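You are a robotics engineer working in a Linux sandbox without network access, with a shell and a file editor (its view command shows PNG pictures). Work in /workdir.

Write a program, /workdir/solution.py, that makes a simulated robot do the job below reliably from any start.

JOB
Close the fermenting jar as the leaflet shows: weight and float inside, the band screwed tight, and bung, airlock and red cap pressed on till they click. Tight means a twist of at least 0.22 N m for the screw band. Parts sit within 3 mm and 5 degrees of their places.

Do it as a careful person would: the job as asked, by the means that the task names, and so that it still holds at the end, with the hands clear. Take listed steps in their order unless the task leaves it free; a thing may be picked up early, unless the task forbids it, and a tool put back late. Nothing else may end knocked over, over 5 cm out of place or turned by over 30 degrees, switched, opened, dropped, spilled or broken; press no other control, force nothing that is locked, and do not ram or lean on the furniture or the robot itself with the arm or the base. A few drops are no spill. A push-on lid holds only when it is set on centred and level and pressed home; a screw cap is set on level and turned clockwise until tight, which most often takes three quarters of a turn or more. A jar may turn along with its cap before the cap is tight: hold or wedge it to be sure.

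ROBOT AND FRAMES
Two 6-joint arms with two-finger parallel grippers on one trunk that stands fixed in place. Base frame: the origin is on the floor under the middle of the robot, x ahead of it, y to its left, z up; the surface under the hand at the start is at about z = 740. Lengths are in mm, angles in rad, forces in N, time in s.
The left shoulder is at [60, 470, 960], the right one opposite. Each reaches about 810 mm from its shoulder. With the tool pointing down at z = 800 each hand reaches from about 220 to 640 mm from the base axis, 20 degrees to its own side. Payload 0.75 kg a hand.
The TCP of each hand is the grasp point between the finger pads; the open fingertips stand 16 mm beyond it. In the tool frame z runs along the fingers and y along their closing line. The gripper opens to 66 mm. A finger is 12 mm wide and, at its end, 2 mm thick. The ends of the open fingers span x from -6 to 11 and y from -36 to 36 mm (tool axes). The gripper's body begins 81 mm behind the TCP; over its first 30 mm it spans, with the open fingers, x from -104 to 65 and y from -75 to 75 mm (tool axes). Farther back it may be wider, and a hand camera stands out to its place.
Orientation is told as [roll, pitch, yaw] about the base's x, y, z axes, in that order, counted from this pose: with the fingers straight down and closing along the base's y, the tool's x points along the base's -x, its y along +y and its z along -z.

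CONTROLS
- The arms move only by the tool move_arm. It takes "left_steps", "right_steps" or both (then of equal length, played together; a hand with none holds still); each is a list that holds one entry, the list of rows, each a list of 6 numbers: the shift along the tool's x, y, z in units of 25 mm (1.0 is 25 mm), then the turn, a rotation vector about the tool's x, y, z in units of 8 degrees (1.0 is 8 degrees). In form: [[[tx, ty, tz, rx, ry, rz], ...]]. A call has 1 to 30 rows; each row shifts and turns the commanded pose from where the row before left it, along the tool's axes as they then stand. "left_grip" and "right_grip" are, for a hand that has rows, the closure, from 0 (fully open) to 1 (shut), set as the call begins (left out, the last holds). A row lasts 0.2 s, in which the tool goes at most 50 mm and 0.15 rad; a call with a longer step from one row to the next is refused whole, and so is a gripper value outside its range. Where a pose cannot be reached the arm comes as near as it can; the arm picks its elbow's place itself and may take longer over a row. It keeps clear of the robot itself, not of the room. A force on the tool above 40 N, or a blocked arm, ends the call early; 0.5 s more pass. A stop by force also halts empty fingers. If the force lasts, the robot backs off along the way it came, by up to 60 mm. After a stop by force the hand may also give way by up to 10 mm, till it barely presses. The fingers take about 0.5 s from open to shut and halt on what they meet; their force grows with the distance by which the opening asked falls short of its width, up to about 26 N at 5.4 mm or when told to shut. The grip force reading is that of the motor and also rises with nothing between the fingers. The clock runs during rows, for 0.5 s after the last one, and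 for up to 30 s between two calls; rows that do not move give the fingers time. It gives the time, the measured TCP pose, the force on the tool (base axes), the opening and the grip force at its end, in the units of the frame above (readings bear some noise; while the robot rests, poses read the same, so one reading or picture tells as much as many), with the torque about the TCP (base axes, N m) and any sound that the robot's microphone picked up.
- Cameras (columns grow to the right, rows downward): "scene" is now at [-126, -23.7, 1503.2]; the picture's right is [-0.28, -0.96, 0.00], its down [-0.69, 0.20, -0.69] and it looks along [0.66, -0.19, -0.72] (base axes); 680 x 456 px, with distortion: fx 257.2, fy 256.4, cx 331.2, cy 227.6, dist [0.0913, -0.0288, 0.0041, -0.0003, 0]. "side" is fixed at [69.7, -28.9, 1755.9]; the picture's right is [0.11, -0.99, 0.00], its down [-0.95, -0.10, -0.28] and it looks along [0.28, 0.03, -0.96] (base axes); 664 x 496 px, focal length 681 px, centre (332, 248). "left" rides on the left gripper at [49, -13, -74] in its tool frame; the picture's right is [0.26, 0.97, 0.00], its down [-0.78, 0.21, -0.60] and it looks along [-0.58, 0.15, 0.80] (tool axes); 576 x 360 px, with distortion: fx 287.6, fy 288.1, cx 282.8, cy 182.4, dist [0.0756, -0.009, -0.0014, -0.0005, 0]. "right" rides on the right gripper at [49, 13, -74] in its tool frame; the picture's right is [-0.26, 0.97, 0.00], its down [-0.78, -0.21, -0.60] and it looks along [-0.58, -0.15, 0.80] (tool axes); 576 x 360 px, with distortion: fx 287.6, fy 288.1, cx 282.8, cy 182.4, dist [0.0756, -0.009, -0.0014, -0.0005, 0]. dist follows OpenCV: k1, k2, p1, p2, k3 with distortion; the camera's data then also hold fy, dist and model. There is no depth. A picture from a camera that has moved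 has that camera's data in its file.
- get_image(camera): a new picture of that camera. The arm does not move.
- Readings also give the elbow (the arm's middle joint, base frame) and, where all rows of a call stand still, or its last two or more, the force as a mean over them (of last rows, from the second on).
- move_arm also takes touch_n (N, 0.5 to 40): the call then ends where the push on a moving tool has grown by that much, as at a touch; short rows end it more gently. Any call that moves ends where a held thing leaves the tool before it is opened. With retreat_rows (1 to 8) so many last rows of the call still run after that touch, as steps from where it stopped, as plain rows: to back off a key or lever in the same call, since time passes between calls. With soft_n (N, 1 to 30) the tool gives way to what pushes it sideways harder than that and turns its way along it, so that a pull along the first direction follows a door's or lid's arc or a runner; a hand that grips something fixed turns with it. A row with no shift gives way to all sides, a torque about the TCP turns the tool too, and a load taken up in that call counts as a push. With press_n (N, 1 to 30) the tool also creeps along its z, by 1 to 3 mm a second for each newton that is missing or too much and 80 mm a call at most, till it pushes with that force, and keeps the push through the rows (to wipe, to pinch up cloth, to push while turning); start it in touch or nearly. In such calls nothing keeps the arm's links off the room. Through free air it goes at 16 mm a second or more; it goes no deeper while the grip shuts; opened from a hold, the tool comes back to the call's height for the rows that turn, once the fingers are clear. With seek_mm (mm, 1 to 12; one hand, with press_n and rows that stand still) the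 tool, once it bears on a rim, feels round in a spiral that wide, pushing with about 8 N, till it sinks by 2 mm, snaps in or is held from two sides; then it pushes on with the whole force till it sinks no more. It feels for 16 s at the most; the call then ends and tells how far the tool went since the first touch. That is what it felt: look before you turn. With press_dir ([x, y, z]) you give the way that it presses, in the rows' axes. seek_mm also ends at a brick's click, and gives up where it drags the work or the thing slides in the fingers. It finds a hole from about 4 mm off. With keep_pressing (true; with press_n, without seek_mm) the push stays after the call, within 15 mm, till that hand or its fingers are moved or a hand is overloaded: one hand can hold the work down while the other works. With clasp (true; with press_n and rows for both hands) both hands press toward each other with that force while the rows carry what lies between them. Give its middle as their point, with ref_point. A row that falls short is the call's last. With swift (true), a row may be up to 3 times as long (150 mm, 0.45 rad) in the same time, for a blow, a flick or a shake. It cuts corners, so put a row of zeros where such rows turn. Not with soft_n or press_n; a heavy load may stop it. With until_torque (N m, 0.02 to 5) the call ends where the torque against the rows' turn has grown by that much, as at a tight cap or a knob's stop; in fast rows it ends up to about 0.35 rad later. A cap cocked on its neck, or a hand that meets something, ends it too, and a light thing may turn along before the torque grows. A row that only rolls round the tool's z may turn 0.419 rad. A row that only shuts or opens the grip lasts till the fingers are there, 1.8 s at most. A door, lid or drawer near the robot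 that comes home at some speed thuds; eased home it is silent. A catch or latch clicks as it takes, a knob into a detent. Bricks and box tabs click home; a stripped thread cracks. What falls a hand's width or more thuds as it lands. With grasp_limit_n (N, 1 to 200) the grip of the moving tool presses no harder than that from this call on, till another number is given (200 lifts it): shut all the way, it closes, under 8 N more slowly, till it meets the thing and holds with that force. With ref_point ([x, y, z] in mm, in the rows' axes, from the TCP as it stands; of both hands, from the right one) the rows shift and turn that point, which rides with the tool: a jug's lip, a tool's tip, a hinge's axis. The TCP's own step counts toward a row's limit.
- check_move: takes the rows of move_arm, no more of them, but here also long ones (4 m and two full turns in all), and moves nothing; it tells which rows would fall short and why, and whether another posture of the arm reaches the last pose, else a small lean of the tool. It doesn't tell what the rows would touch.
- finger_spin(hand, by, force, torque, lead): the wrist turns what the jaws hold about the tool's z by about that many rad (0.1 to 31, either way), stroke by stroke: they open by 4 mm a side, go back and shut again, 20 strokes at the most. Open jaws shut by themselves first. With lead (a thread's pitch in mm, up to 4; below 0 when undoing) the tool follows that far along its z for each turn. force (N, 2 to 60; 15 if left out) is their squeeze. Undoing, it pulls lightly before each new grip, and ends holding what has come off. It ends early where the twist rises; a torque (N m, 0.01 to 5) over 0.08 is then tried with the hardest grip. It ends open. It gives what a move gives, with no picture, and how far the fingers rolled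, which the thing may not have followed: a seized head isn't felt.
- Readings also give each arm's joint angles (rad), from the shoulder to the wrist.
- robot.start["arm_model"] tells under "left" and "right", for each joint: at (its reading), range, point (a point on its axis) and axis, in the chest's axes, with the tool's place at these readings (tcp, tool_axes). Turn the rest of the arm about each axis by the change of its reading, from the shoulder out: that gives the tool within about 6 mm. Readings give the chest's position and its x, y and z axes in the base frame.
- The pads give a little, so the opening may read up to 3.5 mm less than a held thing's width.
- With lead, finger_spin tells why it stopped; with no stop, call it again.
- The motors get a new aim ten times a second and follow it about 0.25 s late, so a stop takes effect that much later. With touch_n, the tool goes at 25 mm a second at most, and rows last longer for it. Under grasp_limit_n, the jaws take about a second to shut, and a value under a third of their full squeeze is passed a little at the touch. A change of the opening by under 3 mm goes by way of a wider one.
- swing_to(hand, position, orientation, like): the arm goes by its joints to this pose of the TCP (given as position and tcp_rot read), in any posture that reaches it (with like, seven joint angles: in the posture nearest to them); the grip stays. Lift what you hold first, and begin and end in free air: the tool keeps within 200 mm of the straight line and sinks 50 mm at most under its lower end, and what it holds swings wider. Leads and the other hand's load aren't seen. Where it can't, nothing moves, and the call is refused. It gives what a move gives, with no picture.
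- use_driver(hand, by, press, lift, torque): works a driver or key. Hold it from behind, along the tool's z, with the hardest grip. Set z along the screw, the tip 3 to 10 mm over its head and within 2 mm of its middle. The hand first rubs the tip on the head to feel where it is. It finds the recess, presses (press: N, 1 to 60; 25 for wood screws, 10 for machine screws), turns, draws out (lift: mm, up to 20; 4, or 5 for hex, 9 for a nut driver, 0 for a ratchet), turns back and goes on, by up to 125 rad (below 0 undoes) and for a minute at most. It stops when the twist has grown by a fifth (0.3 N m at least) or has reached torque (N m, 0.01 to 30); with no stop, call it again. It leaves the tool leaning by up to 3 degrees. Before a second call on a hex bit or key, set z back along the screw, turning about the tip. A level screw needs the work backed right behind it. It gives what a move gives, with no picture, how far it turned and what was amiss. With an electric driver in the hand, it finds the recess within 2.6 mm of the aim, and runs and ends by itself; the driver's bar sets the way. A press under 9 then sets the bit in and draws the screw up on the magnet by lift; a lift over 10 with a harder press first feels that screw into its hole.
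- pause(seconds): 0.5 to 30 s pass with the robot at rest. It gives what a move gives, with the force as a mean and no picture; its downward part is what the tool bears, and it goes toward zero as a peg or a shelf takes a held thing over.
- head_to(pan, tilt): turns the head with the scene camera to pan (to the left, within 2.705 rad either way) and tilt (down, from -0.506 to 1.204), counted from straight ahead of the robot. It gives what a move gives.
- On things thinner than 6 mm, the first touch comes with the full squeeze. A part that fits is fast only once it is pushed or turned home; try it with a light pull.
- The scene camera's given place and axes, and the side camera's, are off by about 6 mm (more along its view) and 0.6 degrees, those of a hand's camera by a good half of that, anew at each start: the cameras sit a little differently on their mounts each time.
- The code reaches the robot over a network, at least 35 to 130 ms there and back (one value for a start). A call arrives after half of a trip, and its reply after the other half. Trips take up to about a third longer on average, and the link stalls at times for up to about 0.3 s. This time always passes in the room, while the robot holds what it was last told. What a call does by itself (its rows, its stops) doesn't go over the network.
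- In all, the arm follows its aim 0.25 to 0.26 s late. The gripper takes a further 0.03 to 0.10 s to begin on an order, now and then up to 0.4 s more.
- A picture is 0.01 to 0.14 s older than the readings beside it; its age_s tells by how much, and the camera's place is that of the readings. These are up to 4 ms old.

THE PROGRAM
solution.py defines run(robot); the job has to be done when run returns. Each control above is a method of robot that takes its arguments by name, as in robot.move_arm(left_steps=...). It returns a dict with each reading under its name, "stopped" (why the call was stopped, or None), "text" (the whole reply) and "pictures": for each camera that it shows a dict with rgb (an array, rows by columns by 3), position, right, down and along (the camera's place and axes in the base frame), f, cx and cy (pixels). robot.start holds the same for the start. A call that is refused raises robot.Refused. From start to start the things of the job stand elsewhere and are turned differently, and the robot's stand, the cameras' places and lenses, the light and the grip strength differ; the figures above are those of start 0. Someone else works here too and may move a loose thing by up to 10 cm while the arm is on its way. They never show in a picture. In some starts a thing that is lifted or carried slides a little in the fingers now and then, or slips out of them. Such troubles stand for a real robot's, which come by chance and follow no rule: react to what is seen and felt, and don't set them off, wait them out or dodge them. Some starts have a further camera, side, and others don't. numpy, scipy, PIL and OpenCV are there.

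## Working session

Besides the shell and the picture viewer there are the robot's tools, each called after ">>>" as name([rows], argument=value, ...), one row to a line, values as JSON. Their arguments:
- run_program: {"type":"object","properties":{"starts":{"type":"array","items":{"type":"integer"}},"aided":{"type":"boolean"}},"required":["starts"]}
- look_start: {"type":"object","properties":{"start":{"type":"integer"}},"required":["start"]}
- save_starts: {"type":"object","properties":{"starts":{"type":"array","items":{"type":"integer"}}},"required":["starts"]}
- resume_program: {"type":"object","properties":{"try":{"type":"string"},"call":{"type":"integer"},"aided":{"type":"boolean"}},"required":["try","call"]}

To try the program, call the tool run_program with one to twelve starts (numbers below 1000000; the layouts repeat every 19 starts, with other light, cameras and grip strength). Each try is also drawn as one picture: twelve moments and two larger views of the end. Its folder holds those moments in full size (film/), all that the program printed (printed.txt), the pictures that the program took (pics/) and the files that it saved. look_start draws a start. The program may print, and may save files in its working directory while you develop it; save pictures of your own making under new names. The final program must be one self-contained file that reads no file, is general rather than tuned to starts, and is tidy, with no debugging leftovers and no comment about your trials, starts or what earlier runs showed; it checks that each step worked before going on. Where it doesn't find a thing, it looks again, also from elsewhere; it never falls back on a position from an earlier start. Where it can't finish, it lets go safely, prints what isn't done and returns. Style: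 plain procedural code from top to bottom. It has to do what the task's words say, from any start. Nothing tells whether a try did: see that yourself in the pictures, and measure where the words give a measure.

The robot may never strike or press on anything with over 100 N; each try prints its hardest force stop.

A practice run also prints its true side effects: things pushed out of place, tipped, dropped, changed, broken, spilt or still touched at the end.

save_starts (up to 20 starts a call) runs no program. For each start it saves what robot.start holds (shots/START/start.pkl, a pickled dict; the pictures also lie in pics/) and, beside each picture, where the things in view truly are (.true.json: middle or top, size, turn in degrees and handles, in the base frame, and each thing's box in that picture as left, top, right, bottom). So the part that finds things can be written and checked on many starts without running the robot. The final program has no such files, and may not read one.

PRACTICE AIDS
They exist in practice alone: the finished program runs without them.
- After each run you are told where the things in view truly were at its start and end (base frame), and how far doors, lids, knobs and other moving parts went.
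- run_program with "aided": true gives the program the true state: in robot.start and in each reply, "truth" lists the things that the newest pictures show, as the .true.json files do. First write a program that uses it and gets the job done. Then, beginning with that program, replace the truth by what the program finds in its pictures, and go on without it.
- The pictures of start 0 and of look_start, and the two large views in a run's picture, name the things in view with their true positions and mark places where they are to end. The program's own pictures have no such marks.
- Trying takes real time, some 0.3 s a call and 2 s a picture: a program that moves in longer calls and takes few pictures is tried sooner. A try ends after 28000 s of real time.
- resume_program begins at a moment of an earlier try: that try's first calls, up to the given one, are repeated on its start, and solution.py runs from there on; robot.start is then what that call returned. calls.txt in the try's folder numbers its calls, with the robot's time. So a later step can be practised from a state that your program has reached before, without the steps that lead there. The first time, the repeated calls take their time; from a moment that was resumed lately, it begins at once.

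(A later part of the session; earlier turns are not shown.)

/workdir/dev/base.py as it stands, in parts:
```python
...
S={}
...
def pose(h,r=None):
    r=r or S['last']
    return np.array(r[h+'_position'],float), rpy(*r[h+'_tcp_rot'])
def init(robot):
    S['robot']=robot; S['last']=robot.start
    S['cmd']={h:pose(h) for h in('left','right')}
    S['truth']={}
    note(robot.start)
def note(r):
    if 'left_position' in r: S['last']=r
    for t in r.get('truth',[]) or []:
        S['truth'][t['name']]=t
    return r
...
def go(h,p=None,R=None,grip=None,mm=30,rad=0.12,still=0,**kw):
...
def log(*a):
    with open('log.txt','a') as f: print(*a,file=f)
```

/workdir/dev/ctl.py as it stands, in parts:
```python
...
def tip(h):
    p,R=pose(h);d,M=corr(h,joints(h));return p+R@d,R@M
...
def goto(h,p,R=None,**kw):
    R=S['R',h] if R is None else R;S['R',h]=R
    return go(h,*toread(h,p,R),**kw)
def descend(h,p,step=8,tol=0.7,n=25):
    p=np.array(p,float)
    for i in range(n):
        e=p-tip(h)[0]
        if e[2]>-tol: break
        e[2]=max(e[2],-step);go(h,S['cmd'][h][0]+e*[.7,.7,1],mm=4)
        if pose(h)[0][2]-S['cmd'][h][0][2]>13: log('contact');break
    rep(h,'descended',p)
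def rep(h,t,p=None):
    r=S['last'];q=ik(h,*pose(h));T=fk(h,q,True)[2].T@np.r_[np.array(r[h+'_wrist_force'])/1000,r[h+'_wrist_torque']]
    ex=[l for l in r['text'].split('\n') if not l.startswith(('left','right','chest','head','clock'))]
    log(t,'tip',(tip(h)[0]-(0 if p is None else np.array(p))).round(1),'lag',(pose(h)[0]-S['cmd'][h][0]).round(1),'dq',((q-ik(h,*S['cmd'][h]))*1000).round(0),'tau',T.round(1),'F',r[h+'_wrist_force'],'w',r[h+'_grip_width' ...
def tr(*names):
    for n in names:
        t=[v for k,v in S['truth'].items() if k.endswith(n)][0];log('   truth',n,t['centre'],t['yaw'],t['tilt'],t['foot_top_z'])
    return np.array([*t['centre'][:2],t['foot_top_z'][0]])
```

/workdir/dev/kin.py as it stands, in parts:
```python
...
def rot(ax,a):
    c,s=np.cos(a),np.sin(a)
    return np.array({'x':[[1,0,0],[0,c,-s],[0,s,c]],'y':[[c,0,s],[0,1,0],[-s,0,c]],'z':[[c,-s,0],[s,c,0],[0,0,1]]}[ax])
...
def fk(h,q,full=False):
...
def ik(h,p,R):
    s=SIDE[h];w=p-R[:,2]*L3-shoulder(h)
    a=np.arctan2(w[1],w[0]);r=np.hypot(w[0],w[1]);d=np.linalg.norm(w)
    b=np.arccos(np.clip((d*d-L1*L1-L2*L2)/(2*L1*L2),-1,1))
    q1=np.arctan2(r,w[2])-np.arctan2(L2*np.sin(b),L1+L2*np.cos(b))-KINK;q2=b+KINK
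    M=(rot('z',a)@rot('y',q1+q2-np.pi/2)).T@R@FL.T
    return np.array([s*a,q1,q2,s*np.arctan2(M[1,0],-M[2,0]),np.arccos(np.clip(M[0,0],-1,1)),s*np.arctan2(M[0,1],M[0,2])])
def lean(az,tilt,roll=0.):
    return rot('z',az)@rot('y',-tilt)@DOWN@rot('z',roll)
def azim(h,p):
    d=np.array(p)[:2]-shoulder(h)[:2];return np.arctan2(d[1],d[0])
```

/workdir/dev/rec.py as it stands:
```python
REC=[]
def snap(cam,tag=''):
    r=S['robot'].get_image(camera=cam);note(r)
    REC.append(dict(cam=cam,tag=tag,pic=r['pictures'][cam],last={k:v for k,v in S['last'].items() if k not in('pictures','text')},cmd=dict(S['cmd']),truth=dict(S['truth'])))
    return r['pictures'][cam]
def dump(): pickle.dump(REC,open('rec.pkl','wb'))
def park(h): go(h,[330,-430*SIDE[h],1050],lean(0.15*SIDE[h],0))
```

View /workdir/v/a.png

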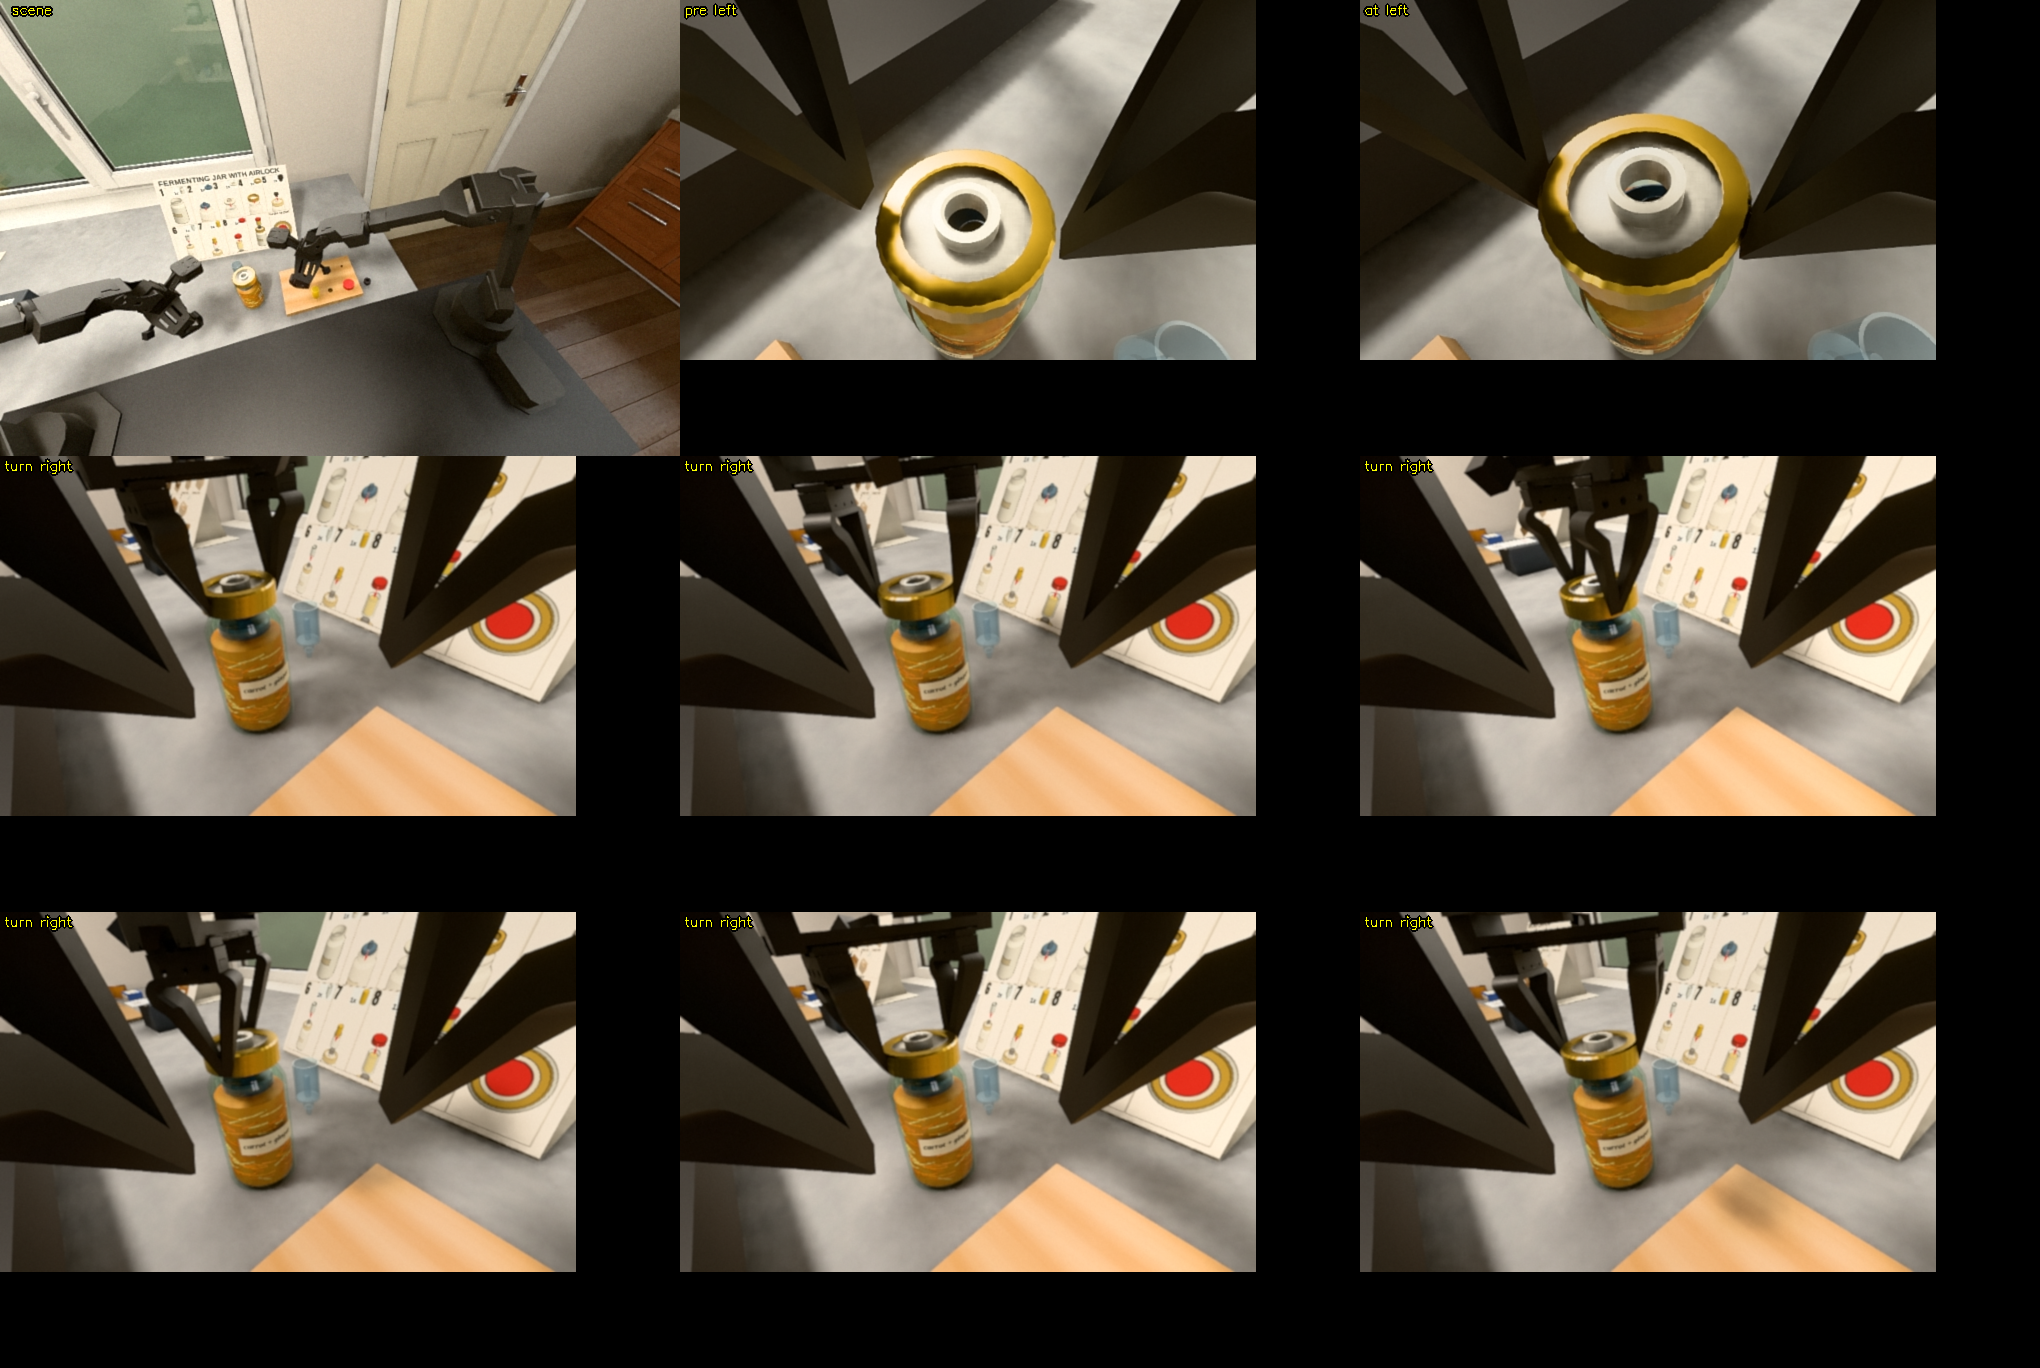

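```bash
cd /workdir && tail -2 runs/010_start0/calls.txt; cat > dev/e9.py <<'E'
def run(robot):
  try:
    init(robot)
    h='left'
    snap('right');j=tr('jar')
    go(h,grip=0.,still=2);rep(h,'open',j);snap('right','open');tr('jar','band')
    r=note(robot.move_arm(left_steps=[[[0,0,0,0,0,-np.degrees(0.3)/8]]*18]));rep(h,'back',j);snap('right','back');tr('jar','band')
    go(h,grip=1.,still=2);rep(h,'grip',j)
    for i in range(27):
        r=note(robot.move_arm(left_steps=[[[0,0,0,0,0,np.degrees(0.05)/8]]*4],press_n=8 if i<18 else 16 if i<22 else 24,until_torque=0.8,keep_pressing=True));rep(h,'turn',j)
        T=[r['left_wrist_torque']]+[note(robot.pause(seconds=0.5))['left_wrist_torque'] for k in range(3)]
        log(np.array(T)[:,2],r['left_joint angles']);snap('right','turn');tr('jar','band')
        if r['stopped']: break
    log(r['text'],S['last']['text'])
  finally:
    dump()
E
cat dev/base.py dev/kin.py dev/rec.py dev/ctl.py dev/e9.py > solution.py
```

```text
185 164.1 s move_arm
186 164.2 s get_image
```

>>> resume_program(try="010_start0", call=186, aided=true)

```text
start 0: the program ran to its end; ended at 296 s after 141 calls; force stops 0; side effects: none; picture: runs/011_start0/film.png
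truly, at the start (base frame, mm): fermenting jar middle [335.0, 107.0, 807.0], turned -3.0 degrees; pickling weight middle [290.0, -25.0, 771.0], turned -90.0 degrees; airlock lid middle [370.0, -25.0, 767.0], turned -90.0 degrees; airlock float middle [285.0, -85.0, 779.0], turned -90.0 degrees; screw band middle [365.0, -110.0, 767.0], turned -90.0 degrees; rubber bung middle [288.0, -264.0, 752.0], turned 42.0 degrees; airlock middle [438.0, 141.0, 778.0], turned -114.0 degrees; airlock cap middle [290.0, -198.0, 764.0], turned -90.0 degrees; airlock parts board middle [330.0, -110.0, 749.0], turned -90.0 degrees; fermenting jar leaflet middle [638.0, 130.0, 873.0], turned -93.0 degrees
truly, at the end (base frame, mm): fermenting jar middle [247.0, 88.0, 775.0], turned -31.0 degrees; pickling weight middle [219.0, 43.0, 763.0], turned -22.0 degrees; airlock lid middle [209.0, 27.0, 774.0], turned -32.0 degrees; airlock float middle [285.0, -85.0, 779.0], turned -90.0 degrees; screw band middle [213.0, 32.0, 775.0], turned -31.0 degrees; rubber bung middle [288.0, -264.0, 752.0], turned 42.0 degrees; airlock middle [438.0, 141.0, 778.0], turned -114.0 degrees; airlock cap middle [290.0, -198.0, 764.0], turned -90.0 degrees; airlock parts board middle [330.0, -110.0, 749.0], turned -90.0 degrees; fermenting jar leaflet middle [638.0, 130.0, 873.0], turned -93.0 degrees
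```

```bash
cd /workdir && cat runs/011_start0/log.txt | cut -c1-330 | sed 's/dq \[[^]]*\]//' | grep -v '^right\|^chest\|^head'
```

```text
   truth jar [338.0, 104.0, 807.0] -12.0 0 [740.0, 875.0]
open tip [  0.2  -1.  117.4] lag [-4.   0.4 -7. ]  tau [ 0.1 -1.6 -1.2  0.2 -0.3  0. ] F [0.2, -0.7, 3.1] w 66.0 0.1
   truth jar [338.0, 104.0, 807.0] -12.0 0 [740.0, 875.0]
   truth band [338.0, 104.0, 873.0] -37.0 0 [864.0, 882.0]
back tip [ -2.8  -1.  115.8] lag [-5.1  1.6 -8.6]  tau [-0.  -1.1 -0.3  0.   0.1  0. ] F [-1.0, 1.3, 2.3] w 66.0 0.0
   truth jar [264.0, 64.0, 775.0] -54.0 90 [727.0, 822.0]
   truth band [210.0, 27.0, 775.0] -55.0 90 [730.0, 820.0]
grip tip [ -2.9  -0.8 115.5] lag [-5.2  1.8 -8.9]  tau [-0.1 -1.4 -0.9 -0.1  0.1 -0. ] F [0.4, -0.2, 3.5] w 0.0 18.9
turn tip [ -2.7  -1.6 103.9] lag [ -4.5   1.1 -20.5]  tau [-0.1 -1.4 -1.  -0.1  0.1 -0. ] F [0.9, -0.6, 3.5] w 0.0 19.2
[-0.02 -0.03 -0.02 -0.05] [0.913, 0.476, 0.0, 1.58, 0.03, 1.087, 2.539]
   truth jar [257.0, 74.0, 775.0] -55.0 90 [735.0, 815.0]
   truth band [204.0, 37.0, 775.0] -55.0 90 [731.0, 818.0]
turn tip [-4.6 -1.8 75.4] lag [ -5.6   0.9 -49. ]  tau [ 0.6 -1.1  0.1  0.1  0.6 -0. ] F [-2.5, 1.2, 3.2] w 0.0 18.9
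[-0.03 -0.01 -0.05 -0.07] [0.915, 0.524, 0.0, 1.607, 0.03, 1.014, 2.339]
   truth jar [257.0, 74.0, 775.0] -55.0 90 [735.0, 815.0]
   truth band [204.0, 37.0, 775.0] -55.0 90 [731.0, 818.0]
turn tip [-4.8 -2.4 47.8] lag [ -5.1   0.4 -76.7]  tau [-0.1 -2.1 -1.3 -0.1  0.1 -0.1] F [0.8, -0.6, 5.0] w 0.0 19.0
[-0.07  0.07  0.04  0.  ] [0.915, 0.574, 0.0, 1.627, 0.033, 0.941, 2.138]
   truth jar [257.0, 74.0, 775.0] -55.0 90 [735.0, 815.0]
   truth band [203.0, 37.0, 775.0] -55.0 90 [731.0, 818.0]
turn tip [ 1.3 -0.8 31.9] lag [  1.5   2.  -92.6]  tau [-1.2 -3.3 -1.3 -0.3  0.2 -0. ] F [1.3, 2.7, 7.7] w 0.0 18.6
[-0.01  0.05  0.04 -0.01] [0.902, 0.607, 0.0, 1.628, 0.031, 0.895, 1.937]
   truth jar [253.0, 73.0, 775.0] -55.0 90 [734.0, 815.0]
   truth band [200.0, 35.0, 775.0] -55.0 90 [731.0, 818.0]
turn tip [ 2.2 -0.1 14. ] lag [   2.9    2.4 -110.5]  tau [-1.3 -4.2 -1.9 -0.1  0.5  0. ] F [2.1, 1.8, 10.3] w 0.0 19.5
[0.01 0.05 0.07 0.  ] [0.899, 0.646, 0.0, 1.63, 0.031, 0.855, 1.74]
   truth jar [252.0, 73.0, 775.0] -55.0 90 [735.0, 814.0]
   truth band [199.0, 35.0, 775.0] -55.0 90 [731.0, 818.0]
turn tip [ 0.7 -0.7 10.9] lag [   1.8    1.4 -113.6]  tau [-1.2 -3.2 -1.3 -0.3  0.3 -0.1] F [1.7, 2.3, 7.7] w 0.0 19.3
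[-0.1  -0.09 -0.07 -0.07] [0.901, 0.653, 0.0, 1.63, 0.035, 0.846, 1.532]
   truth jar [252.0, 73.0, 775.0] -54.0 90 [736.0, 814.0]
   truth band [199.0, 35.0, 775.0] -54.0 90 [731.0, 818.0]
turn tip [-0.2 -0.1  6.3] lag [   1.2    1.6 -118.2]  tau [-1.2 -3.9 -3.1 -0.1 -0.5  0.1] F [4.8, -2.1, 7.6] w 0.0 18.5
[ 0.08  0.02 -0.01  0.02] [0.902, 0.661, 0.0, 1.634, 0.037, 0.836, 1.337]
   truth jar [252.0, 73.0, 775.0] -54.0 90 [736.0, 814.0]
   truth band [199.0, 35.0, 775.0] -54.0 90 [731.0, 818.0]
turn tip [ 0.2 -0.2  2.9] lag [   1.8    1.1 -121.6]  tau [-1.4 -4.3 -2.8 -0.  -0.2  0.1] F [3.9, -0.6, 8.9] w 0.0 18.9
[0.11 0.08 0.03 0.06] [0.901, 0.668, 0.0, 1.634, 0.035, 0.824, 1.143]
   truth jar [252.0, 73.0, 775.0] -54.0 90 [736.0, 814.0]
   truth band [200.0, 35.0, 775.0] -54.0 90 [731.0, 818.0]
turn tip [ 2.  -1.2  2.1] lag [   3.6   -0.2 -122.4]  tau [-1.7 -4.7 -2.9 -0.  -0.1  0.2] F [4.3, -0.3, 10.2] w 0.0 19.0
[0.17 0.04 0.07 0.04] [0.901, 0.672, 0.0, 1.628, 0.033, 0.819, 0.962]
   truth jar [251.0, 74.0, 775.0] -52.0 90 [737.0, 813.0]
   truth band [200.0, 35.0, 775.0] -53.0 90 [731.0, 818.0]
turn tip [ 2.9 -1.3  2. ] lag [   4.4   -0.9 -122.5]  tau [-1.7 -4.4 -2.1 -0.2  0.2  0.2] F [2.5, 2.1, 10.1] w 0.0 18.7
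[0.16 0.12 0.06 0.06] [0.901, 0.675, 0.0, 1.625, 0.033, 0.819, 0.752]
   truth jar [251.0, 76.0, 775.0] -51.0 90 [737.0, 812.0]
   truth band [200.0, 36.0, 775.0] -51.0 90 [731.0, 819.0]
turn tip [ 3.5 -0.5  0.7] lag [   4.9   -0.6 -123.8]  tau [-1.5 -4.5 -2.8 -0.3 -0.3  0. ] F [4.0, 0.2, 9.3] w 0.0 19.1
[0.01 0.05 0.03 0.05] [0.899, 0.679, 0.0, 1.623, 0.033, 0.817, 0.545]
   truth jar [250.0, 79.0, 775.0] -49.0 90 [737.0, 813.0]
   truth band [201.0, 36.0, 775.0] -49.0 90 [731.0, 819.0]
turn tip [ 2.9 -1.4  0.8] lag [   4.    -1.9 -123.7]  tau [-1.2 -5.2 -2.9 -0.4 -0.4 -0. ] F [2.6, 1.0, 10.6] w 0.0 18.8
[-0.01  0.03  0.01  0.03] [0.902, 0.679, 0.0, 1.623, 0.033, 0.815, 0.34]
   truth jar [249.0, 81.0, 775.0] -47.0 90 [737.0, 813.0]
   truth band [202.0, 36.0, 775.0] -47.0 90 [731.0, 819.0]
turn tip [ 1.7 -2.1  0.6] lag [   2.5   -3.  -123.9]  tau [-0.9 -5.3 -3.7 -0.4 -0.7 -0.1] F [3.9, -1.6, 9.9] w 0.0 18.8
[-0.06  0.    0.01  0.01] [0.908, 0.679, 0.0, 1.623, 0.033, 0.817, 0.143]
   truth jar [249.0, 81.0, 775.0] -44.0 90 [736.0, 813.0]
   truth band [204.0, 35.0, 775.0] -44.0 90 [731.0, 819.0]
turn tip [-0.1 -3.2  0.8] lag [   0.3   -4.5 -123.7]  tau [-0.  -6.3 -5.5  0.2 -1.4  0.2] F [5.1, -7.1, 10.6] w 0.0 19.1
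[0.14 0.12 0.09 0.09] [0.911, 0.679, 0.0, 1.623, 0.035, 0.817, -0.052]
   truth jar [248.0, 84.0, 775.0] -42.0 90 [737.0, 813.0]
   truth band [204.0, 35.0, 775.0] -42.0 90 [731.0, 819.0]
turn tip [-1.8 -3.8  0.8] lag [  -1.8   -5.3 -123.7]  tau [-0.5 -6.5 -5.4  0.  -1.4  0.1] F [5.3, -5.8, 11.1] w 0.0 18.8
[0.13 0.05 0.12 0.1 ] [0.916, 0.677, 0.0, 1.625, 0.037, 0.817, -0.257]
   truth jar [247.0, 85.0, 775.0] -40.0 90 [738.0, 812.0]
   truth band [206.0, 35.0, 775.0] -40.0 90 [731.0, 818.0]
turn tip [-2.9 -4.4  0.6] lag [  -3.4   -6.1 -123.9]  tau [ 0.2 -5.8 -3.5  0.2 -0.5  0.1] F [0.7, -2.1, 11.5] w 0.0 19.0
[0.1  0.07 0.07 0.04] [0.92, 0.677, 0.0, 1.627, 0.037, 0.817, -0.45]
   truth jar [248.0, 86.0, 775.0] -38.0 90 [737.0, 813.0]
   truth band [208.0, 35.0, 775.0] -38.0 90 [731.0, 819.0]
turn tip [-4.4 -4.9  0.9] lag [  -5.4   -6.6 -123.6]  tau [ 0.4 -5.4 -3.7  0.2 -0.8  0.1] F [1.2, -3.3, 10.0] w 0.0 18.9
[0.07 0.08 0.04 0.07] [0.923, 0.677, 0.0, 1.627, 0.037, 0.819, -0.656]
   truth jar [249.0, 86.0, 775.0] -36.0 90 [735.0, 815.0]
   truth band [211.0, 33.0, 775.0] -36.0 90 [730.0, 819.0]
turn tip [-5.8 -4.9  0.6] lag [  -7.3   -6.6 -123.9]  tau [ 0.3 -4.1 -1.4  0.1  0.2  0. ] F [-2.1, 1.7, 9.5] w 0.0 19.0
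[0.01 0.06 0.06 0.08] [0.927, 0.677, 0.0, 1.628, 0.037, 0.824, -0.859]
   truth jar [249.0, 86.0, 775.0] -36.0 90 [735.0, 815.0]
   truth band [211.0, 33.0, 775.0] -36.0 90 [730.0, 819.0]
turn tip [-6.7 -4.6  0.6] lag [  -8.7   -6.2 -123.9]  tau [ 0.6 -8.3 -3.8  0.2  0.5  0.1] F [-1.3, -0.6, 19.2] w 0.0 19.4
[0.06 0.04 0.05 0.06] [0.929, 0.675, 0.0, 1.632, 0.037, 0.822, -1.051]
   truth jar [249.0, 86.0, 775.0] -36.0 90 [735.0, 815.0]
   truth band [211.0, 33.0, 775.0] -36.0 90 [730.0, 819.0]
turn tip [-7.5 -4.8  0.5] lag [  -9.9   -6.2 -124. ]  tau [ 0.7 -8.  -2.8  0.2  0.7  0.1] F [-3.6, 2.1, 19.2] w 0.0 18.8
[0.11 0.08 0.07 0.06] [0.93, 0.675, 0.0, 1.632, 0.04, 0.827, -1.246]
   truth jar [249.0, 86.0, 775.0] -36.0 90 [735.0, 815.0]
   truth band [211.0, 33.0, 775.0] -36.0 90 [730.0, 819.0]
turn tip [-8.3 -4.3  0.5] lag [ -11.    -5.4 -124. ]  tau [ 0.8 -7.4 -3.1  0.5  0.7  0.2] F [-2.1, -0.8, 17.7] w 0.0 18.9
[0.22 0.21 0.23 0.18] [0.93, 0.674, 0.0, 1.634, 0.042, 0.829, -1.44]
   truth jar [248.0, 86.0, 775.0] -35.0 90 [735.0, 815.0]
   truth band [211.0, 33.0, 775.0] -35.0 90 [730.0, 819.0]
turn tip [-8.3 -4.4  0.4] lag [ -11.3   -5.1 -124.1]  tau [ 0.4 -7.3 -2.1  0.3  1.   0.2] F [-3.9, 3.0, 18.2] w 0.0 18.7
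[0.24 0.24 0.2  0.2 ] [0.93, 0.674, 0.0, 1.635, 0.042, 0.829, -1.639]
   truth jar [247.0, 87.0, 775.0] -33.0 90 [735.0, 815.0]
   truth band [212.0, 33.0, 775.0] -33.0 90 [730.0, 819.0]
turn tip [-8.2 -4.4  0.5] lag [ -11.4   -4.7 -124. ]  tau [  0.7 -10.4  -1.2   0.5   2.6   0.3] F [-9.3, 9.1, 28.7] w 0.0 19.1
[0.32 0.27 0.28 0.29] [0.93, 0.672, 0.0, 1.637, 0.04, 0.829, -1.831]
   truth jar [247.0, 88.0, 775.0] -32.0 90 [735.0, 815.0]
   truth band [213.0, 32.0, 775.0] -32.0 90 [730.0, 819.0]
turn tip [-8.1 -4.2  0.2] lag [ -11.5   -4.  -124.3]  tau [ 0.6 -8.3  0.5  0.4  2.9  0.3] F [-10.5, 11.1, 24.9] w 0.0 19.1
[0.26 0.2  0.2  0.26] [0.93, 0.672, 0.0, 1.637, 0.037, 0.833, -2.039]
   truth jar [247.0, 88.0, 775.0] -31.0 90 [735.0, 815.0]
   truth band [213.0, 32.0, 775.0] -31.0 90 [730.0, 819.0]
turn tip [-7.9 -3.4  0.3] lag [ -11.2   -2.7 -124.2]  tau [ 0.4 -9.  -0.1  0.1  2.8  0.2] F [-9.4, 10.7, 26.0] w 0.0 18.9
[0.16 0.14 0.16 0.15] [0.927, 0.672, 0.0, 1.637, 0.042, 0.836, -2.246]
   truth jar [247.0, 88.0, 775.0] -31.0 90 [735.0, 815.0]
   truth band [213.0, 32.0, 775.0] -31.0 90 [730.0, 819.0]
turn tip [-7.5 -4.   0.3] lag [ -10.8   -2.8 -124.2]  tau [ 0.4 -8.2  0.5  0.1  3.   0.1] F [-9.4, 11.1, 24.7] w 0.0 18.8
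[0.08 0.11 0.05 0.08] [0.927, 0.672, 0.0, 1.637, 0.04, 0.836, -2.447]
   truth jar [247.0, 88.0, 775.0] -31.0 90 [735.0, 815.0]
   truth band [213.0, 32.0, 775.0] -31.0 90 [730.0, 819.0]
turn tip [-7.8 -4.8  0.3] lag [ -10.8   -3.1 -124.2]  tau [-0.1 -7.7  1.5  0.2  3.7  0.2] F [-10.0, 13.6, 25.2] w 0.0 19.1
[0.17 0.2  0.2  0.19] [0.927, 0.674, 0.0, 1.637, 0.042, 0.834, -2.648]
   truth jar [247.0, 88.0, 775.0] -31.0 90 [735.0, 815.0]
   truth band [213.0, 32.0, 775.0] -31.0 90 [730.0, 819.0]
clock: 293.2
left_position: [328.3, 102.5, 755.8]
left_tcp_rot: [0.026, -0.019, 2.737]
left_wrist_force: [-10.0, 13.6, 25.2]
left_still pressing with: 24
left_wrist_torque: [0.18, 0.29, 0.17]
left_grip_width: 0.0
left_finger_force: 19.1
left_joint angles: [0.927, 0.674, 0.0, 1.637, 0.042, 0.834, -2.648]
left_elbow: [199.9, 283.2, 1157.0]
left joints allow a turn about the tool's z of: [0.349, -5.585]
left_position: [328.3, 102.4, 755.7]
left_tcp_rot: [0.026, -0.019, 2.735]
left_wrist_force: [-11.0, 12.7, 25.7]
left_mean force: [-10.92, 13.06, 26.4]
left_still pressing with: 24
left_wrist_torque: [-0.1, -0.01, 0.19]
left_grip_width: 0.0
left_finger_force: 18.7
left_joint angles: [0.927, 0.674, 0.0, 1.635, 0.042, 0.836, -2.649]
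left_elbow: [199.9, 283.2, 1157.0]
```

```bash
cd /workdir
cat >> dev/ctl.py <<'E'
KP=np.array([43,265,227,10,37,10.])
def push(h,F,**kw):
    q=ik(h,*S['cmd'][h]);J=fk(h,q,True)[2];d=J@(J[:3].T@np.array([0,0,-F])/1000/KP);p,R=S['cmd'][h]
    return go(h,p+d[:3],Rot.from_rotvec(d[3:]).as_matrix()@R,mm=2,**kw)
def ascend(h,dz,step=5):
    p=tip(h)[0]+[0,0,dz]
    for i in range(30):
        e=p-tip(h)[0]
        if e[2]<1: break
        go(h,S['cmd'][h][0]+[e[0]*.7,e[1]*.7,step],mm=3)
    rep(h,'ascended',p)
def upright():
    t=S['truth']['fermenting jar'];assert t['tilt']<8
E
cat > dev/e8.py <<'E'
def run(robot):
  try:
    init(robot)
    h='left'
    go('right',pose('right')[0]+[-60,-150,-30]);snap('scene');j=tr('jar');a=azim(h,j)
    goto(h,tip(h)[0]+[0,0,60],lean(a,0.2));goto(h,j+[0,0,200],lean(a,0,0))
    for k in range(2):
        snap('right');j=tr('jar');R=lean(a,0,-2.9);off=R@[4.6,0,0]
        goto(h,j+[0,0,175],lean(a,0,0));goto(h,j+[0,0,175]+off,R)
        descend(h,j+off+[0,0,150]);descend(h,j+off+[0,0,130-2*k],step=5)
        go(h,grip=1.,still=3);rep(h,'grip',j);push(h,8);rep(h,'push',j);snap('right','grip');tr('jar','band')
        for i in range(7 if k==0 else 28):
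            if k and i in(16,20,24): push(h,7);log('push')
            r=go(h,None,S['cmd'][h][1]@rot('z',0.2 if k else 0.8),rad=0.05 if k else 0.1,still=2);rep(h,'turn',j);log(r['left_wrist_torque'][2],r['left_joint angles'][6]);snap('right','turn');tr('jar','band');upright()
            if r['stopped']: break
        go(h,*pose(h));rep(h,'unload',j);go(h,grip=0.,still=2);rep(h,'open',j);ascend(h,25);snap('right','up');tr('jar','band');upright()
  finally:
    dump()
E
cat dev/base.py dev/kin.py dev/rec.py dev/ctl.py dev/e8.py > solution.py
```

```text
(no output)
```

>>> resume_program(try="009_start0", call=139, aided=true)

```text
start 0: the program ran to its end; ended at 270 s after 130 calls; force stops 0; side effects: none; picture: runs/012_start0/film.png
truly, at the start (base frame, mm): fermenting jar middle [335.0, 107.0, 807.0], turned -3.0 degrees; pickling weight middle [290.0, -25.0, 771.0], turned -90.0 degrees; airlock lid middle [370.0, -25.0, 767.0], turned -90.0 degrees; airlock float middle [285.0, -85.0, 779.0], turned -90.0 degrees; screw band middle [365.0, -110.0, 767.0], turned -90.0 degrees; rubber bung middle [288.0, -264.0, 752.0], turned 42.0 degrees; airlock middle [438.0, 141.0, 778.0], turned -114.0 degrees; airlock cap middle [290.0, -198.0, 764.0], turned -90.0 degrees; airlock parts board middle [330.0, -110.0, 749.0], turned -90.0 degrees; fermenting jar leaflet middle [638.0, 130.0, 873.0], turned -93.0 degrees
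truly, at the end (base frame, mm): fermenting jar middle [335.0, 109.0, 807.0], turned -179.0 degrees; pickling weight middle [335.0, 105.0, 852.0], turned 96.0 degrees; airlock lid middle [335.0, 109.0, 878.0], turned 91.0 degrees; airlock float middle [285.0, -85.0, 779.0], turned -90.0 degrees; screw band middle [335.0, 109.0, 871.0], turned 13.0 degrees; rubber bung middle [288.0, -264.0, 752.0], turned 42.0 degrees; airlock middle [438.0, 141.0, 778.0], turned -114.0 degrees; airlock cap middle [290.0, -198.0, 764.0], turned -90.0 degrees; airlock parts board middle [330.0, -110.0, 749.0], turned -90.0 degrees; fermenting jar leaflet middle [638.0, 130.0, 873.0], turned -93.0 degrees
```

```bash
cd /workdir && cat > lg.py <<'E'
import sys,re,glob
d=sorted(glob.glob('runs/'+(sys.argv[1] if len(sys.argv)>1 else '')+'*'))[-1]
t=open(d+'/log.txt').read()
t=re.sub(r' dq \[[^]]*\]| tau \[[^]]*\]','',t);t=re.sub(r'\n   truth',' |',t);t=re.sub(r'\.0\b|,','',t);t=re.sub(r' +',' ',t).replace('[ ','[').replace(' ]',']')
print(t)
E
python3 lg.py | cut -c1-250
```

```text
 truth jar [335 107 807] -3 0 [740 875] | jar [335 107 807] -3 0 [740 875]
descended tip [0.1 -0.8 -0.3] lag [3.8 -1.9 4.8] F [0.8 -1.1 5.4] w 66 0
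descended tip [-0.3 -0.1 -0.5] lag [2.5 -2. 4.1] F [1.3 -1.1 3.2] w 66 0.2
grip tip [2.4 -3.6 129.] lag [3.4 -1.2 3.6] F [5.6 -5.1 7.3] w 61.6 26.3
push tip [2.5 -3.6 128.9] lag [5.4 -5. 12.2] F [2.5 -2.6 14.9] w 61.6 25.5 | jar [335 107 807] -3 0 [740 875] | band [335 107 876] -76 0 [867 885]
turn tip [-0.6 -3.9 128.4] lag [4.3 -5.3 11.7] F [-2.6 2.4 12.3] w 61.6 25.4
0.08 2.142 | jar [335 107 807] -3 0 [740 875] | band [335 107 875] -121 0 [866 885]
turn tip [-2.9 -1.7 127.9] lag [3.4 -4.7 11.2] F [-5.5 5.8 11.9] w 61.6 25.9
0.07 1.339 | jar [335 107 807] -3 0 [740 875] | band [335 107 875] -168 0 [866 884]
turn tip [-2.6 1.3 127.2] lag [3.7 -3.7 10.5] F [-0.2 1.1 14.7] w 61.6 25.8
0.05 0.541 | jar [335 107 808] -3 0 [740 875] | band [335 107 874] 147 0 [865 884]
turn tip [-0.1 3.8 126.6] lag [4.7 -2.6 9.9] F [2 -0.6 11.8] w 61.6 25.3
0.06 -0.255 | jar [335 107 807] -3 0 [740 875] | band [335 107 874] 101 0 [865 883]
turn tip [2.8 3.4 125.9] lag [5.6 -2.9 9.2] F [-4.7 5.8 8.8] w 61.6 25.7
0 -1.058 | jar [335 107 807] -3 0 [740 875] | band [335 107 873] 55 0 [864 882]
turn tip [4.7 1.4 125.5] lag [6.1 -3.4 8.8] F [-1.8 2.9 6.8] w 61.6 26.1
0.03 -1.862 | jar [335 107 807] -3 0 [740 875] | band [335 107 873] 9 0 [864 882]
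turn tip [4.2 -1.6 125.] lag [5.8 -4.3 8.3] F [0.8 -1.9 7.6] w 61.6 26.1
0.06 -2.656 | jar [335 107 808] -4 0 [740 875] | band [335 107 872] -37 0 [863 881]
unload tip [4.2 -1.7 125.] lag [0. -0.1 0.] F [-4.7 5.4 -0.3] w 61.6 26
open tip [4.6 -1.5 125.] lag [0.4 0.1 0.] F [-5.1 5.6 0.1] w 66 0
ascended tip [0.3 0.2 2.1] lag [0.5 2. -12.8] F [0.8 -1.5 -6.5] w 66 0 | jar [335 107 807] -3 0 [740 875] | band [335 107 872] -36 0 [863 881] | jar [335 107 807] -3 0 [740 875]
descended tip [0.2 -0.5 0.6] lag [5.6 -1.4 0.2] F [3.6 -3.5 3.5] w 66 0.1
descended tip [-0.5 0.5 -1.5] lag [5. -1.5 1.8] F [1.7 -2.3 2.9] w 66 0.1
grip tip [1.6 -3.4 126.4] lag [5.3 -1.1 1.7] F [2.2 -2.2 5.5] w 61.6 26
push tip [1.9 -3.2 126.1] lag [7.5 -4.7 10.2] F [1.6 -1.1 12.9] w 61.6 25.5 | jar [335 107 807] -3 0 [740 875] | band [335 107 872] -36 0 [863 881]
turn tip [1.3 -3.3 126.] lag [7.3 -4.7 10.1] F [-1.4 1.8 12.3] w 61.6 26.1
0.11 2.744 | jar [335 107 807] -3 0 [740 875] | band [335 107 872] -47 0 [863 881]
turn tip [0.5 -3.5 125.8] lag [7.1 -4.8 9.9] F [-1.3 2 13.1] w 61.6 26.4
0.08 2.543 | jar [335 107 807] -3 0 [740 875] | band [335 107 872] -58 0 [863 881]
turn tip [0.1 -3.3 125.6] lag [7.2 -4.7 9.7] F [0.5 -2.6 12.7] w 61.6 25.7
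-0.02 2.339 | jar [335 107 807] -3 0 [740 875] | band [335 107 872] -70 0 [863 881]
turn tip [-0.6 -3.2 125.4] lag [7. -4.7 9.5] F [-2.8 2.5 11] w 61.6 25.3
0.06 2.143 | jar [335 107 807] -3 0 [740 875] | band [335 107 872] -81 0 [863 881]
turn tip [-1.2 -2.8 125.3] lag [6.9 -4.6 9.4] F [1.1 -1.5 13.1] w 61.6 26
-0.01 1.941 | jar [335 107 807] -3 0 [740 875] | band [335 107 872] -93 0 [863 881]
turn tip [-1.9 -2.6 125.2] lag [6.6 -4.7 9.3] F [-2.1 4 10.1] w 61.6 25.4
0.12 1.745 | jar [335 107 807] -3 0 [740 875] | band [335 107 872] -104 0 [863 881]
turn tip [-2.4 -2. 125.1] lag [6.4 -4.5 9.2] F [-2.1 3.2 11.8] w 61.6 25.8
0.1 1.548 | jar [335 107 807] -3 0 [740 875] | band [335 107 872] -115 0 [863 881]
turn tip [-2.7 -1.4 124.8] lag [6.4 -4.4 9.] F [-4.7 6.7 9.4] w 61.6 26.4
0.09 1.346 | jar [335 107 807] -3 0 [740 875] | band [335 107 871] -127 0 [862 880]
turn tip [-2.7 -0.8 124.7] lag [6.5 -4.3 8.8] F [1.9 -1 13.2] w 61.6 25.5
0.08 1.15 | jar [335 107 807] -4 0 [740 875] | band [335 107 871] -138 0 [862 880]
turn tip [-2.7 -0.1 124.4] lag [6.6 -4.1 8.5] F [2.3 -1.8 14.4] w 61.6 26
0.08 0.946 | jar [335 107 807] -4 0 [740 875] | band [335 107 871] -149 0 [862 880]
turn tip [-2.5 0.6 124.2] lag [6.7 -3.9 8.3] F [1.8 -2 14] w 61.6 25.9
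0.07 0.744 | jar [335 107 807] -4 0 [740 875] | band [335 107 871] -161 0 [862 880]
turn tip [-1.8 1.3 123.9] lag [7.3 -3.6 8.] F [3.8 -5.3 13.5] w 61.6 25.1
0.21 0.564 | jar [335 107 807] -4 0 [740 875] | band [335 107 871] -171 0 [862 880]
turn tip [-2.4 1.4 123.3] lag [6.4 -4.1 7.4] F [3 -2.3 12.4] w 61.6 25.6
0.21 0.36 | jar [335 106 807] -14 0 [740 875] | band [335 106 871] 179 0 [862 880]
turn tip [-2. 1.7 122.7] lag [6.5 -4.1 6.8] F [0.9 -1.2 9.6] w 61.6 25.9
0.2 0.161 | jar [335 106 807] -24 0 [740 875] | band [335 106 871] 168 0 [862 880]
turn tip [-1.9 2. 122.4] lag [6.2 -4.1 6.5] F [2.9 -5.1 11.1] w 61.6 25.6
0.23 -0.033 | jar [334 106 807] -35 0 [740 875] | band [334 106 871] 157 0 [862 880]
turn tip [-1.6 2.4 121.9] lag [6.1 -4. 6.] F [1.4 -1.1 9.3] w 61.6 26.2
0.19 -0.236 | jar [334 106 807] -46 0 [740 875] | band [334 106 871] 146 0 [862 880]
push
turn tip [-2. 4.3 118.8] lag [6.9 -5.5 10.3] F [0.4 -1.4 12.5] w 61.6 25.5
0.27 -0.433 | jar [333 107 807] -56 0 [740 875] | band [333 107 871] 136 0 [862 880]
turn tip [-1.7 5.2 117.6] lag [6.6 -4.7 9.1] F [-2.6 1.9 10.6] w 61.6 25.5
0.29 -0.627 | jar [333 108 807] -66 0 [740 875] | band [333 108 871] 126 0 [862 880]
turn tip [-0.6 5.9 116.8] lag [7.3 -3.9 8.3] F [-1.5 1.3 9.9] w 61.6 25.8
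0.18 -0.834 | jar [333 109 807] -77 0 [740 875] | band [333 109 871] 114 0 [862 880]
turn tip [-0.7 7.2 115.6] lag [6.7 -2.6 7.1] F [0.6 0 11.6] w 61.6 25.8
0.29 -1.026 | jar [332 110 807] -88 0 [740 875] | band [332 110 871] 103 0 [862 880]
push
turn tip [3.3 9.3 113.1] lag [11.9 -3.2 11.7] F [-0.8 3.2 13.8] w 61.4 25.1
0.28 -1.229 | jar [336 113 808] -99 0 [740 875] | band [336 113 871] 92 0 [862 880]
turn tip [7.9 10.9 113.] lag [16. -1.3 11.6] F [0.3 3.9 11.8] w 61.4 25.7
0.29 -1.428 | jar [340 115 808] -110 0 [740 875] | band [340 115 871] 81 0 [862 880]
turn tip [9.5 10.4 113.2] lag [17.3 -1.3 11.8] F [6.4 -4.7 11.2] w 61.4 25.4
0.19 -1.632 | jar [341 115 807] -122 0 [740 875] | band [341 115 871] 70 0 [862 880]
turn tip [9.6 9.5 113.3] lag [17.2 -1.8 11.9] F [5.9 -2.3 12.1] w 61.4 25.4
0.26 -1.824 | jar [341 114 807] -133 0 [740 875] | band [341 114 871] 59 0 [862 880]
push
turn tip [9.9 8.1 112.7] lag [19. -5.6 18.5] F [-0.2 3 15.2] w 61.4 25.1
0.33 -2.021 | jar [340 114 807] -144 0 [740 875] | band [340 114 871] 48 0 [862 880]
turn tip [8.7 6.4 112.6] lag [17.7 -6.8 18.4] F [3.9 -1.6 17.2] w 61.6 25.9
0.27 -2.227 | jar [339 113 807] -156 0 [740 875] | band [339 113 871] 36 0 [862 880]
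turn tip [6.4 3.2 112.8] lag [15.5 -9.4 18.6] F [5.7 -6.9 18.4] w 61.6 25.2
0.28 -2.421 | jar [337 111 807] -167 0 [740 875] | band [337 111 871] 24 0 [862 880]
turn tip [3.1 0.4 112.4] lag [12.5 -11.7 18.2] F [7.6 -9.2 18.1] w 60.8 23.7
0.24 -2.62 | jar [334 109 808] -178 0 [740 875] | band [334 109 871] 13 0 [862 880]
unload tip [3.5 -0.1 112.4] lag [0.4 -0.5 0.1] F [-8.5 9 1.1] w 60.8 23.7
open tip [4.1 0.4 112.2] lag [1. -0.1 -0.2] F [-2.7 4.2 1.5] w 66 0
ascended tip [0.1 0.5 2.] lag [0.9 1.6 -13.1] F [1.1 -1.4 -6.5] w 66 0 | jar [335 109 807] -179 0 [740 875] | band [335 109 871] 13 0 [862 880]
```

```bash
cd /workdir
tail -1 runs/012_start0/calls.txt; cat > dev/e9.py <<'E'
def run(robot):
  try:
    init(robot)
    snap('right');j=tr('jar');a=azim('left',j)
    goto('left',j+[0,0,200],lean(a,0,1.5));goto('left',j+[-150*np.cos(a),-150*np.sin(a),150],lean(a,0.3))
    h='right';a=azim(h,j);u=np.array([np.cos(a),np.sin(a),0])
    R=lean(a,1.15)
    go(h,j-100*u+[0,0,170],R);rep(h,'far',j)
    for d in (0,12,24,36,48):
        go(h,S['cmd'][h][0]+(j+d*u+[0,0,165]-tip(h)[0]),mm=10)
        descend(h,j+d*u+[0,0,152]);descend(h,j+d*u+[0,0,133-d*0.3],step=5);snap('left','at');snap(h,'at');tr('jar')
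        go(h,grip=1.,still=3);rep(h,'grip %d'%d,j);snap('left','grip');j=tr('jar');upright();go(h,grip=0.,still=2);ascend(h,35+d*.3);snap('left','up');j=tr('jar');upright()
  finally:
    dump()
E
sed -i 's/^    return np.array(\[s\*a,q1,q2,s\*np.arctan2(M\[1,0\].*/    k=1. if M[2,0]<=0 else -1.\n    return np.array([s*a,q1,q2,s*np.arctan2(k*M[1,0],-k*M[2,0]),k*np.arccos(np.clip(M[0,0],-1,1)),s*np.arctan2(k*M[0,1],k*M[0,2])])/' dev/kin.py; tail -9 dev/kin.py | head -5
cat dev/base.py dev/kin.py dev/rec.py dev/ctl.py dev/e9.py > solution.py
```

```text
269 270.3 s get_image
    b=np.arccos(np.clip((d*d-L1*L1-L2*L2)/(2*L1*L2),-1,1))
    q1=np.arctan2(r,w[2])-np.arctan2(L2*np.sin(b),L1+L2*np.cos(b))-KINK;q2=b+KINK
    M=(rot('z',a)@rot('y',q1+q2-np.pi/2)).T@R@FL.T
    k=1. if M[2,0]<=0 else -1.
    return np.array([s*a,q1,q2,s*np.arctan2(k*M[1,0],-k*M[2,0]),k*np.arccos(np.clip(M[0,0],-1,1)),s*np.arctan2(k*M[0,1],k*M[0,2])])
```

>>> resume_program(try="012_start0", call=269, aided=true)

```text
start 0: the program ran to its end; ended at 413 s after 150 calls; force stops 0; side effects: none; picture: runs/013_start0/film.png
truly, at the start (base frame, mm): fermenting jar middle [335.0, 107.0, 807.0], turned -3.0 degrees; pickling weight middle [290.0, -25.0, 771.0], turned -90.0 degrees; airlock lid middle [370.0, -25.0, 767.0], turned -90.0 degrees; airlock float middle [285.0, -85.0, 779.0], turned -90.0 degrees; screw band middle [365.0, -110.0, 767.0], turned -90.0 degrees; rubber bung middle [288.0, -264.0, 752.0], turned 42.0 degrees; airlock middle [438.0, 141.0, 778.0], turned -114.0 degrees; airlock cap middle [290.0, -198.0, 764.0], turned -90.0 degrees; airlock parts board middle [330.0, -110.0, 749.0], turned -90.0 degrees; fermenting jar leaflet middle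 [638.0, 130.0, 873.0], turned -93.0 degrees
truly, at the end (base frame, mm): fermenting jar middle [335.0, 110.0, 807.0], turned -179.0 degrees; pickling weight middle [333.0, 106.0, 852.0], turned 95.0 degrees; airlock lid middle [335.0, 109.0, 878.0], turned 90.0 degrees; airlock float middle [285.0, -85.0, 779.0], turned -90.0 degrees; screw band middle [335.0, 110.0, 871.0], turned 12.0 degrees; rubber bung middle [288.0, -264.0, 752.0], turned 42.0 degrees; airlock middle [438.0, 141.0, 778.0], turned -114.0 degrees; airlock cap middle [290.0, -198.0, 764.0], turned -90.0 degrees; fermenting jar leaflet middle [638.0, 130.0, 873.0], turned -93.0 degrees; airlock parts board middle [330.0, -110.0, 749.0], turned -90.0 degrees
```

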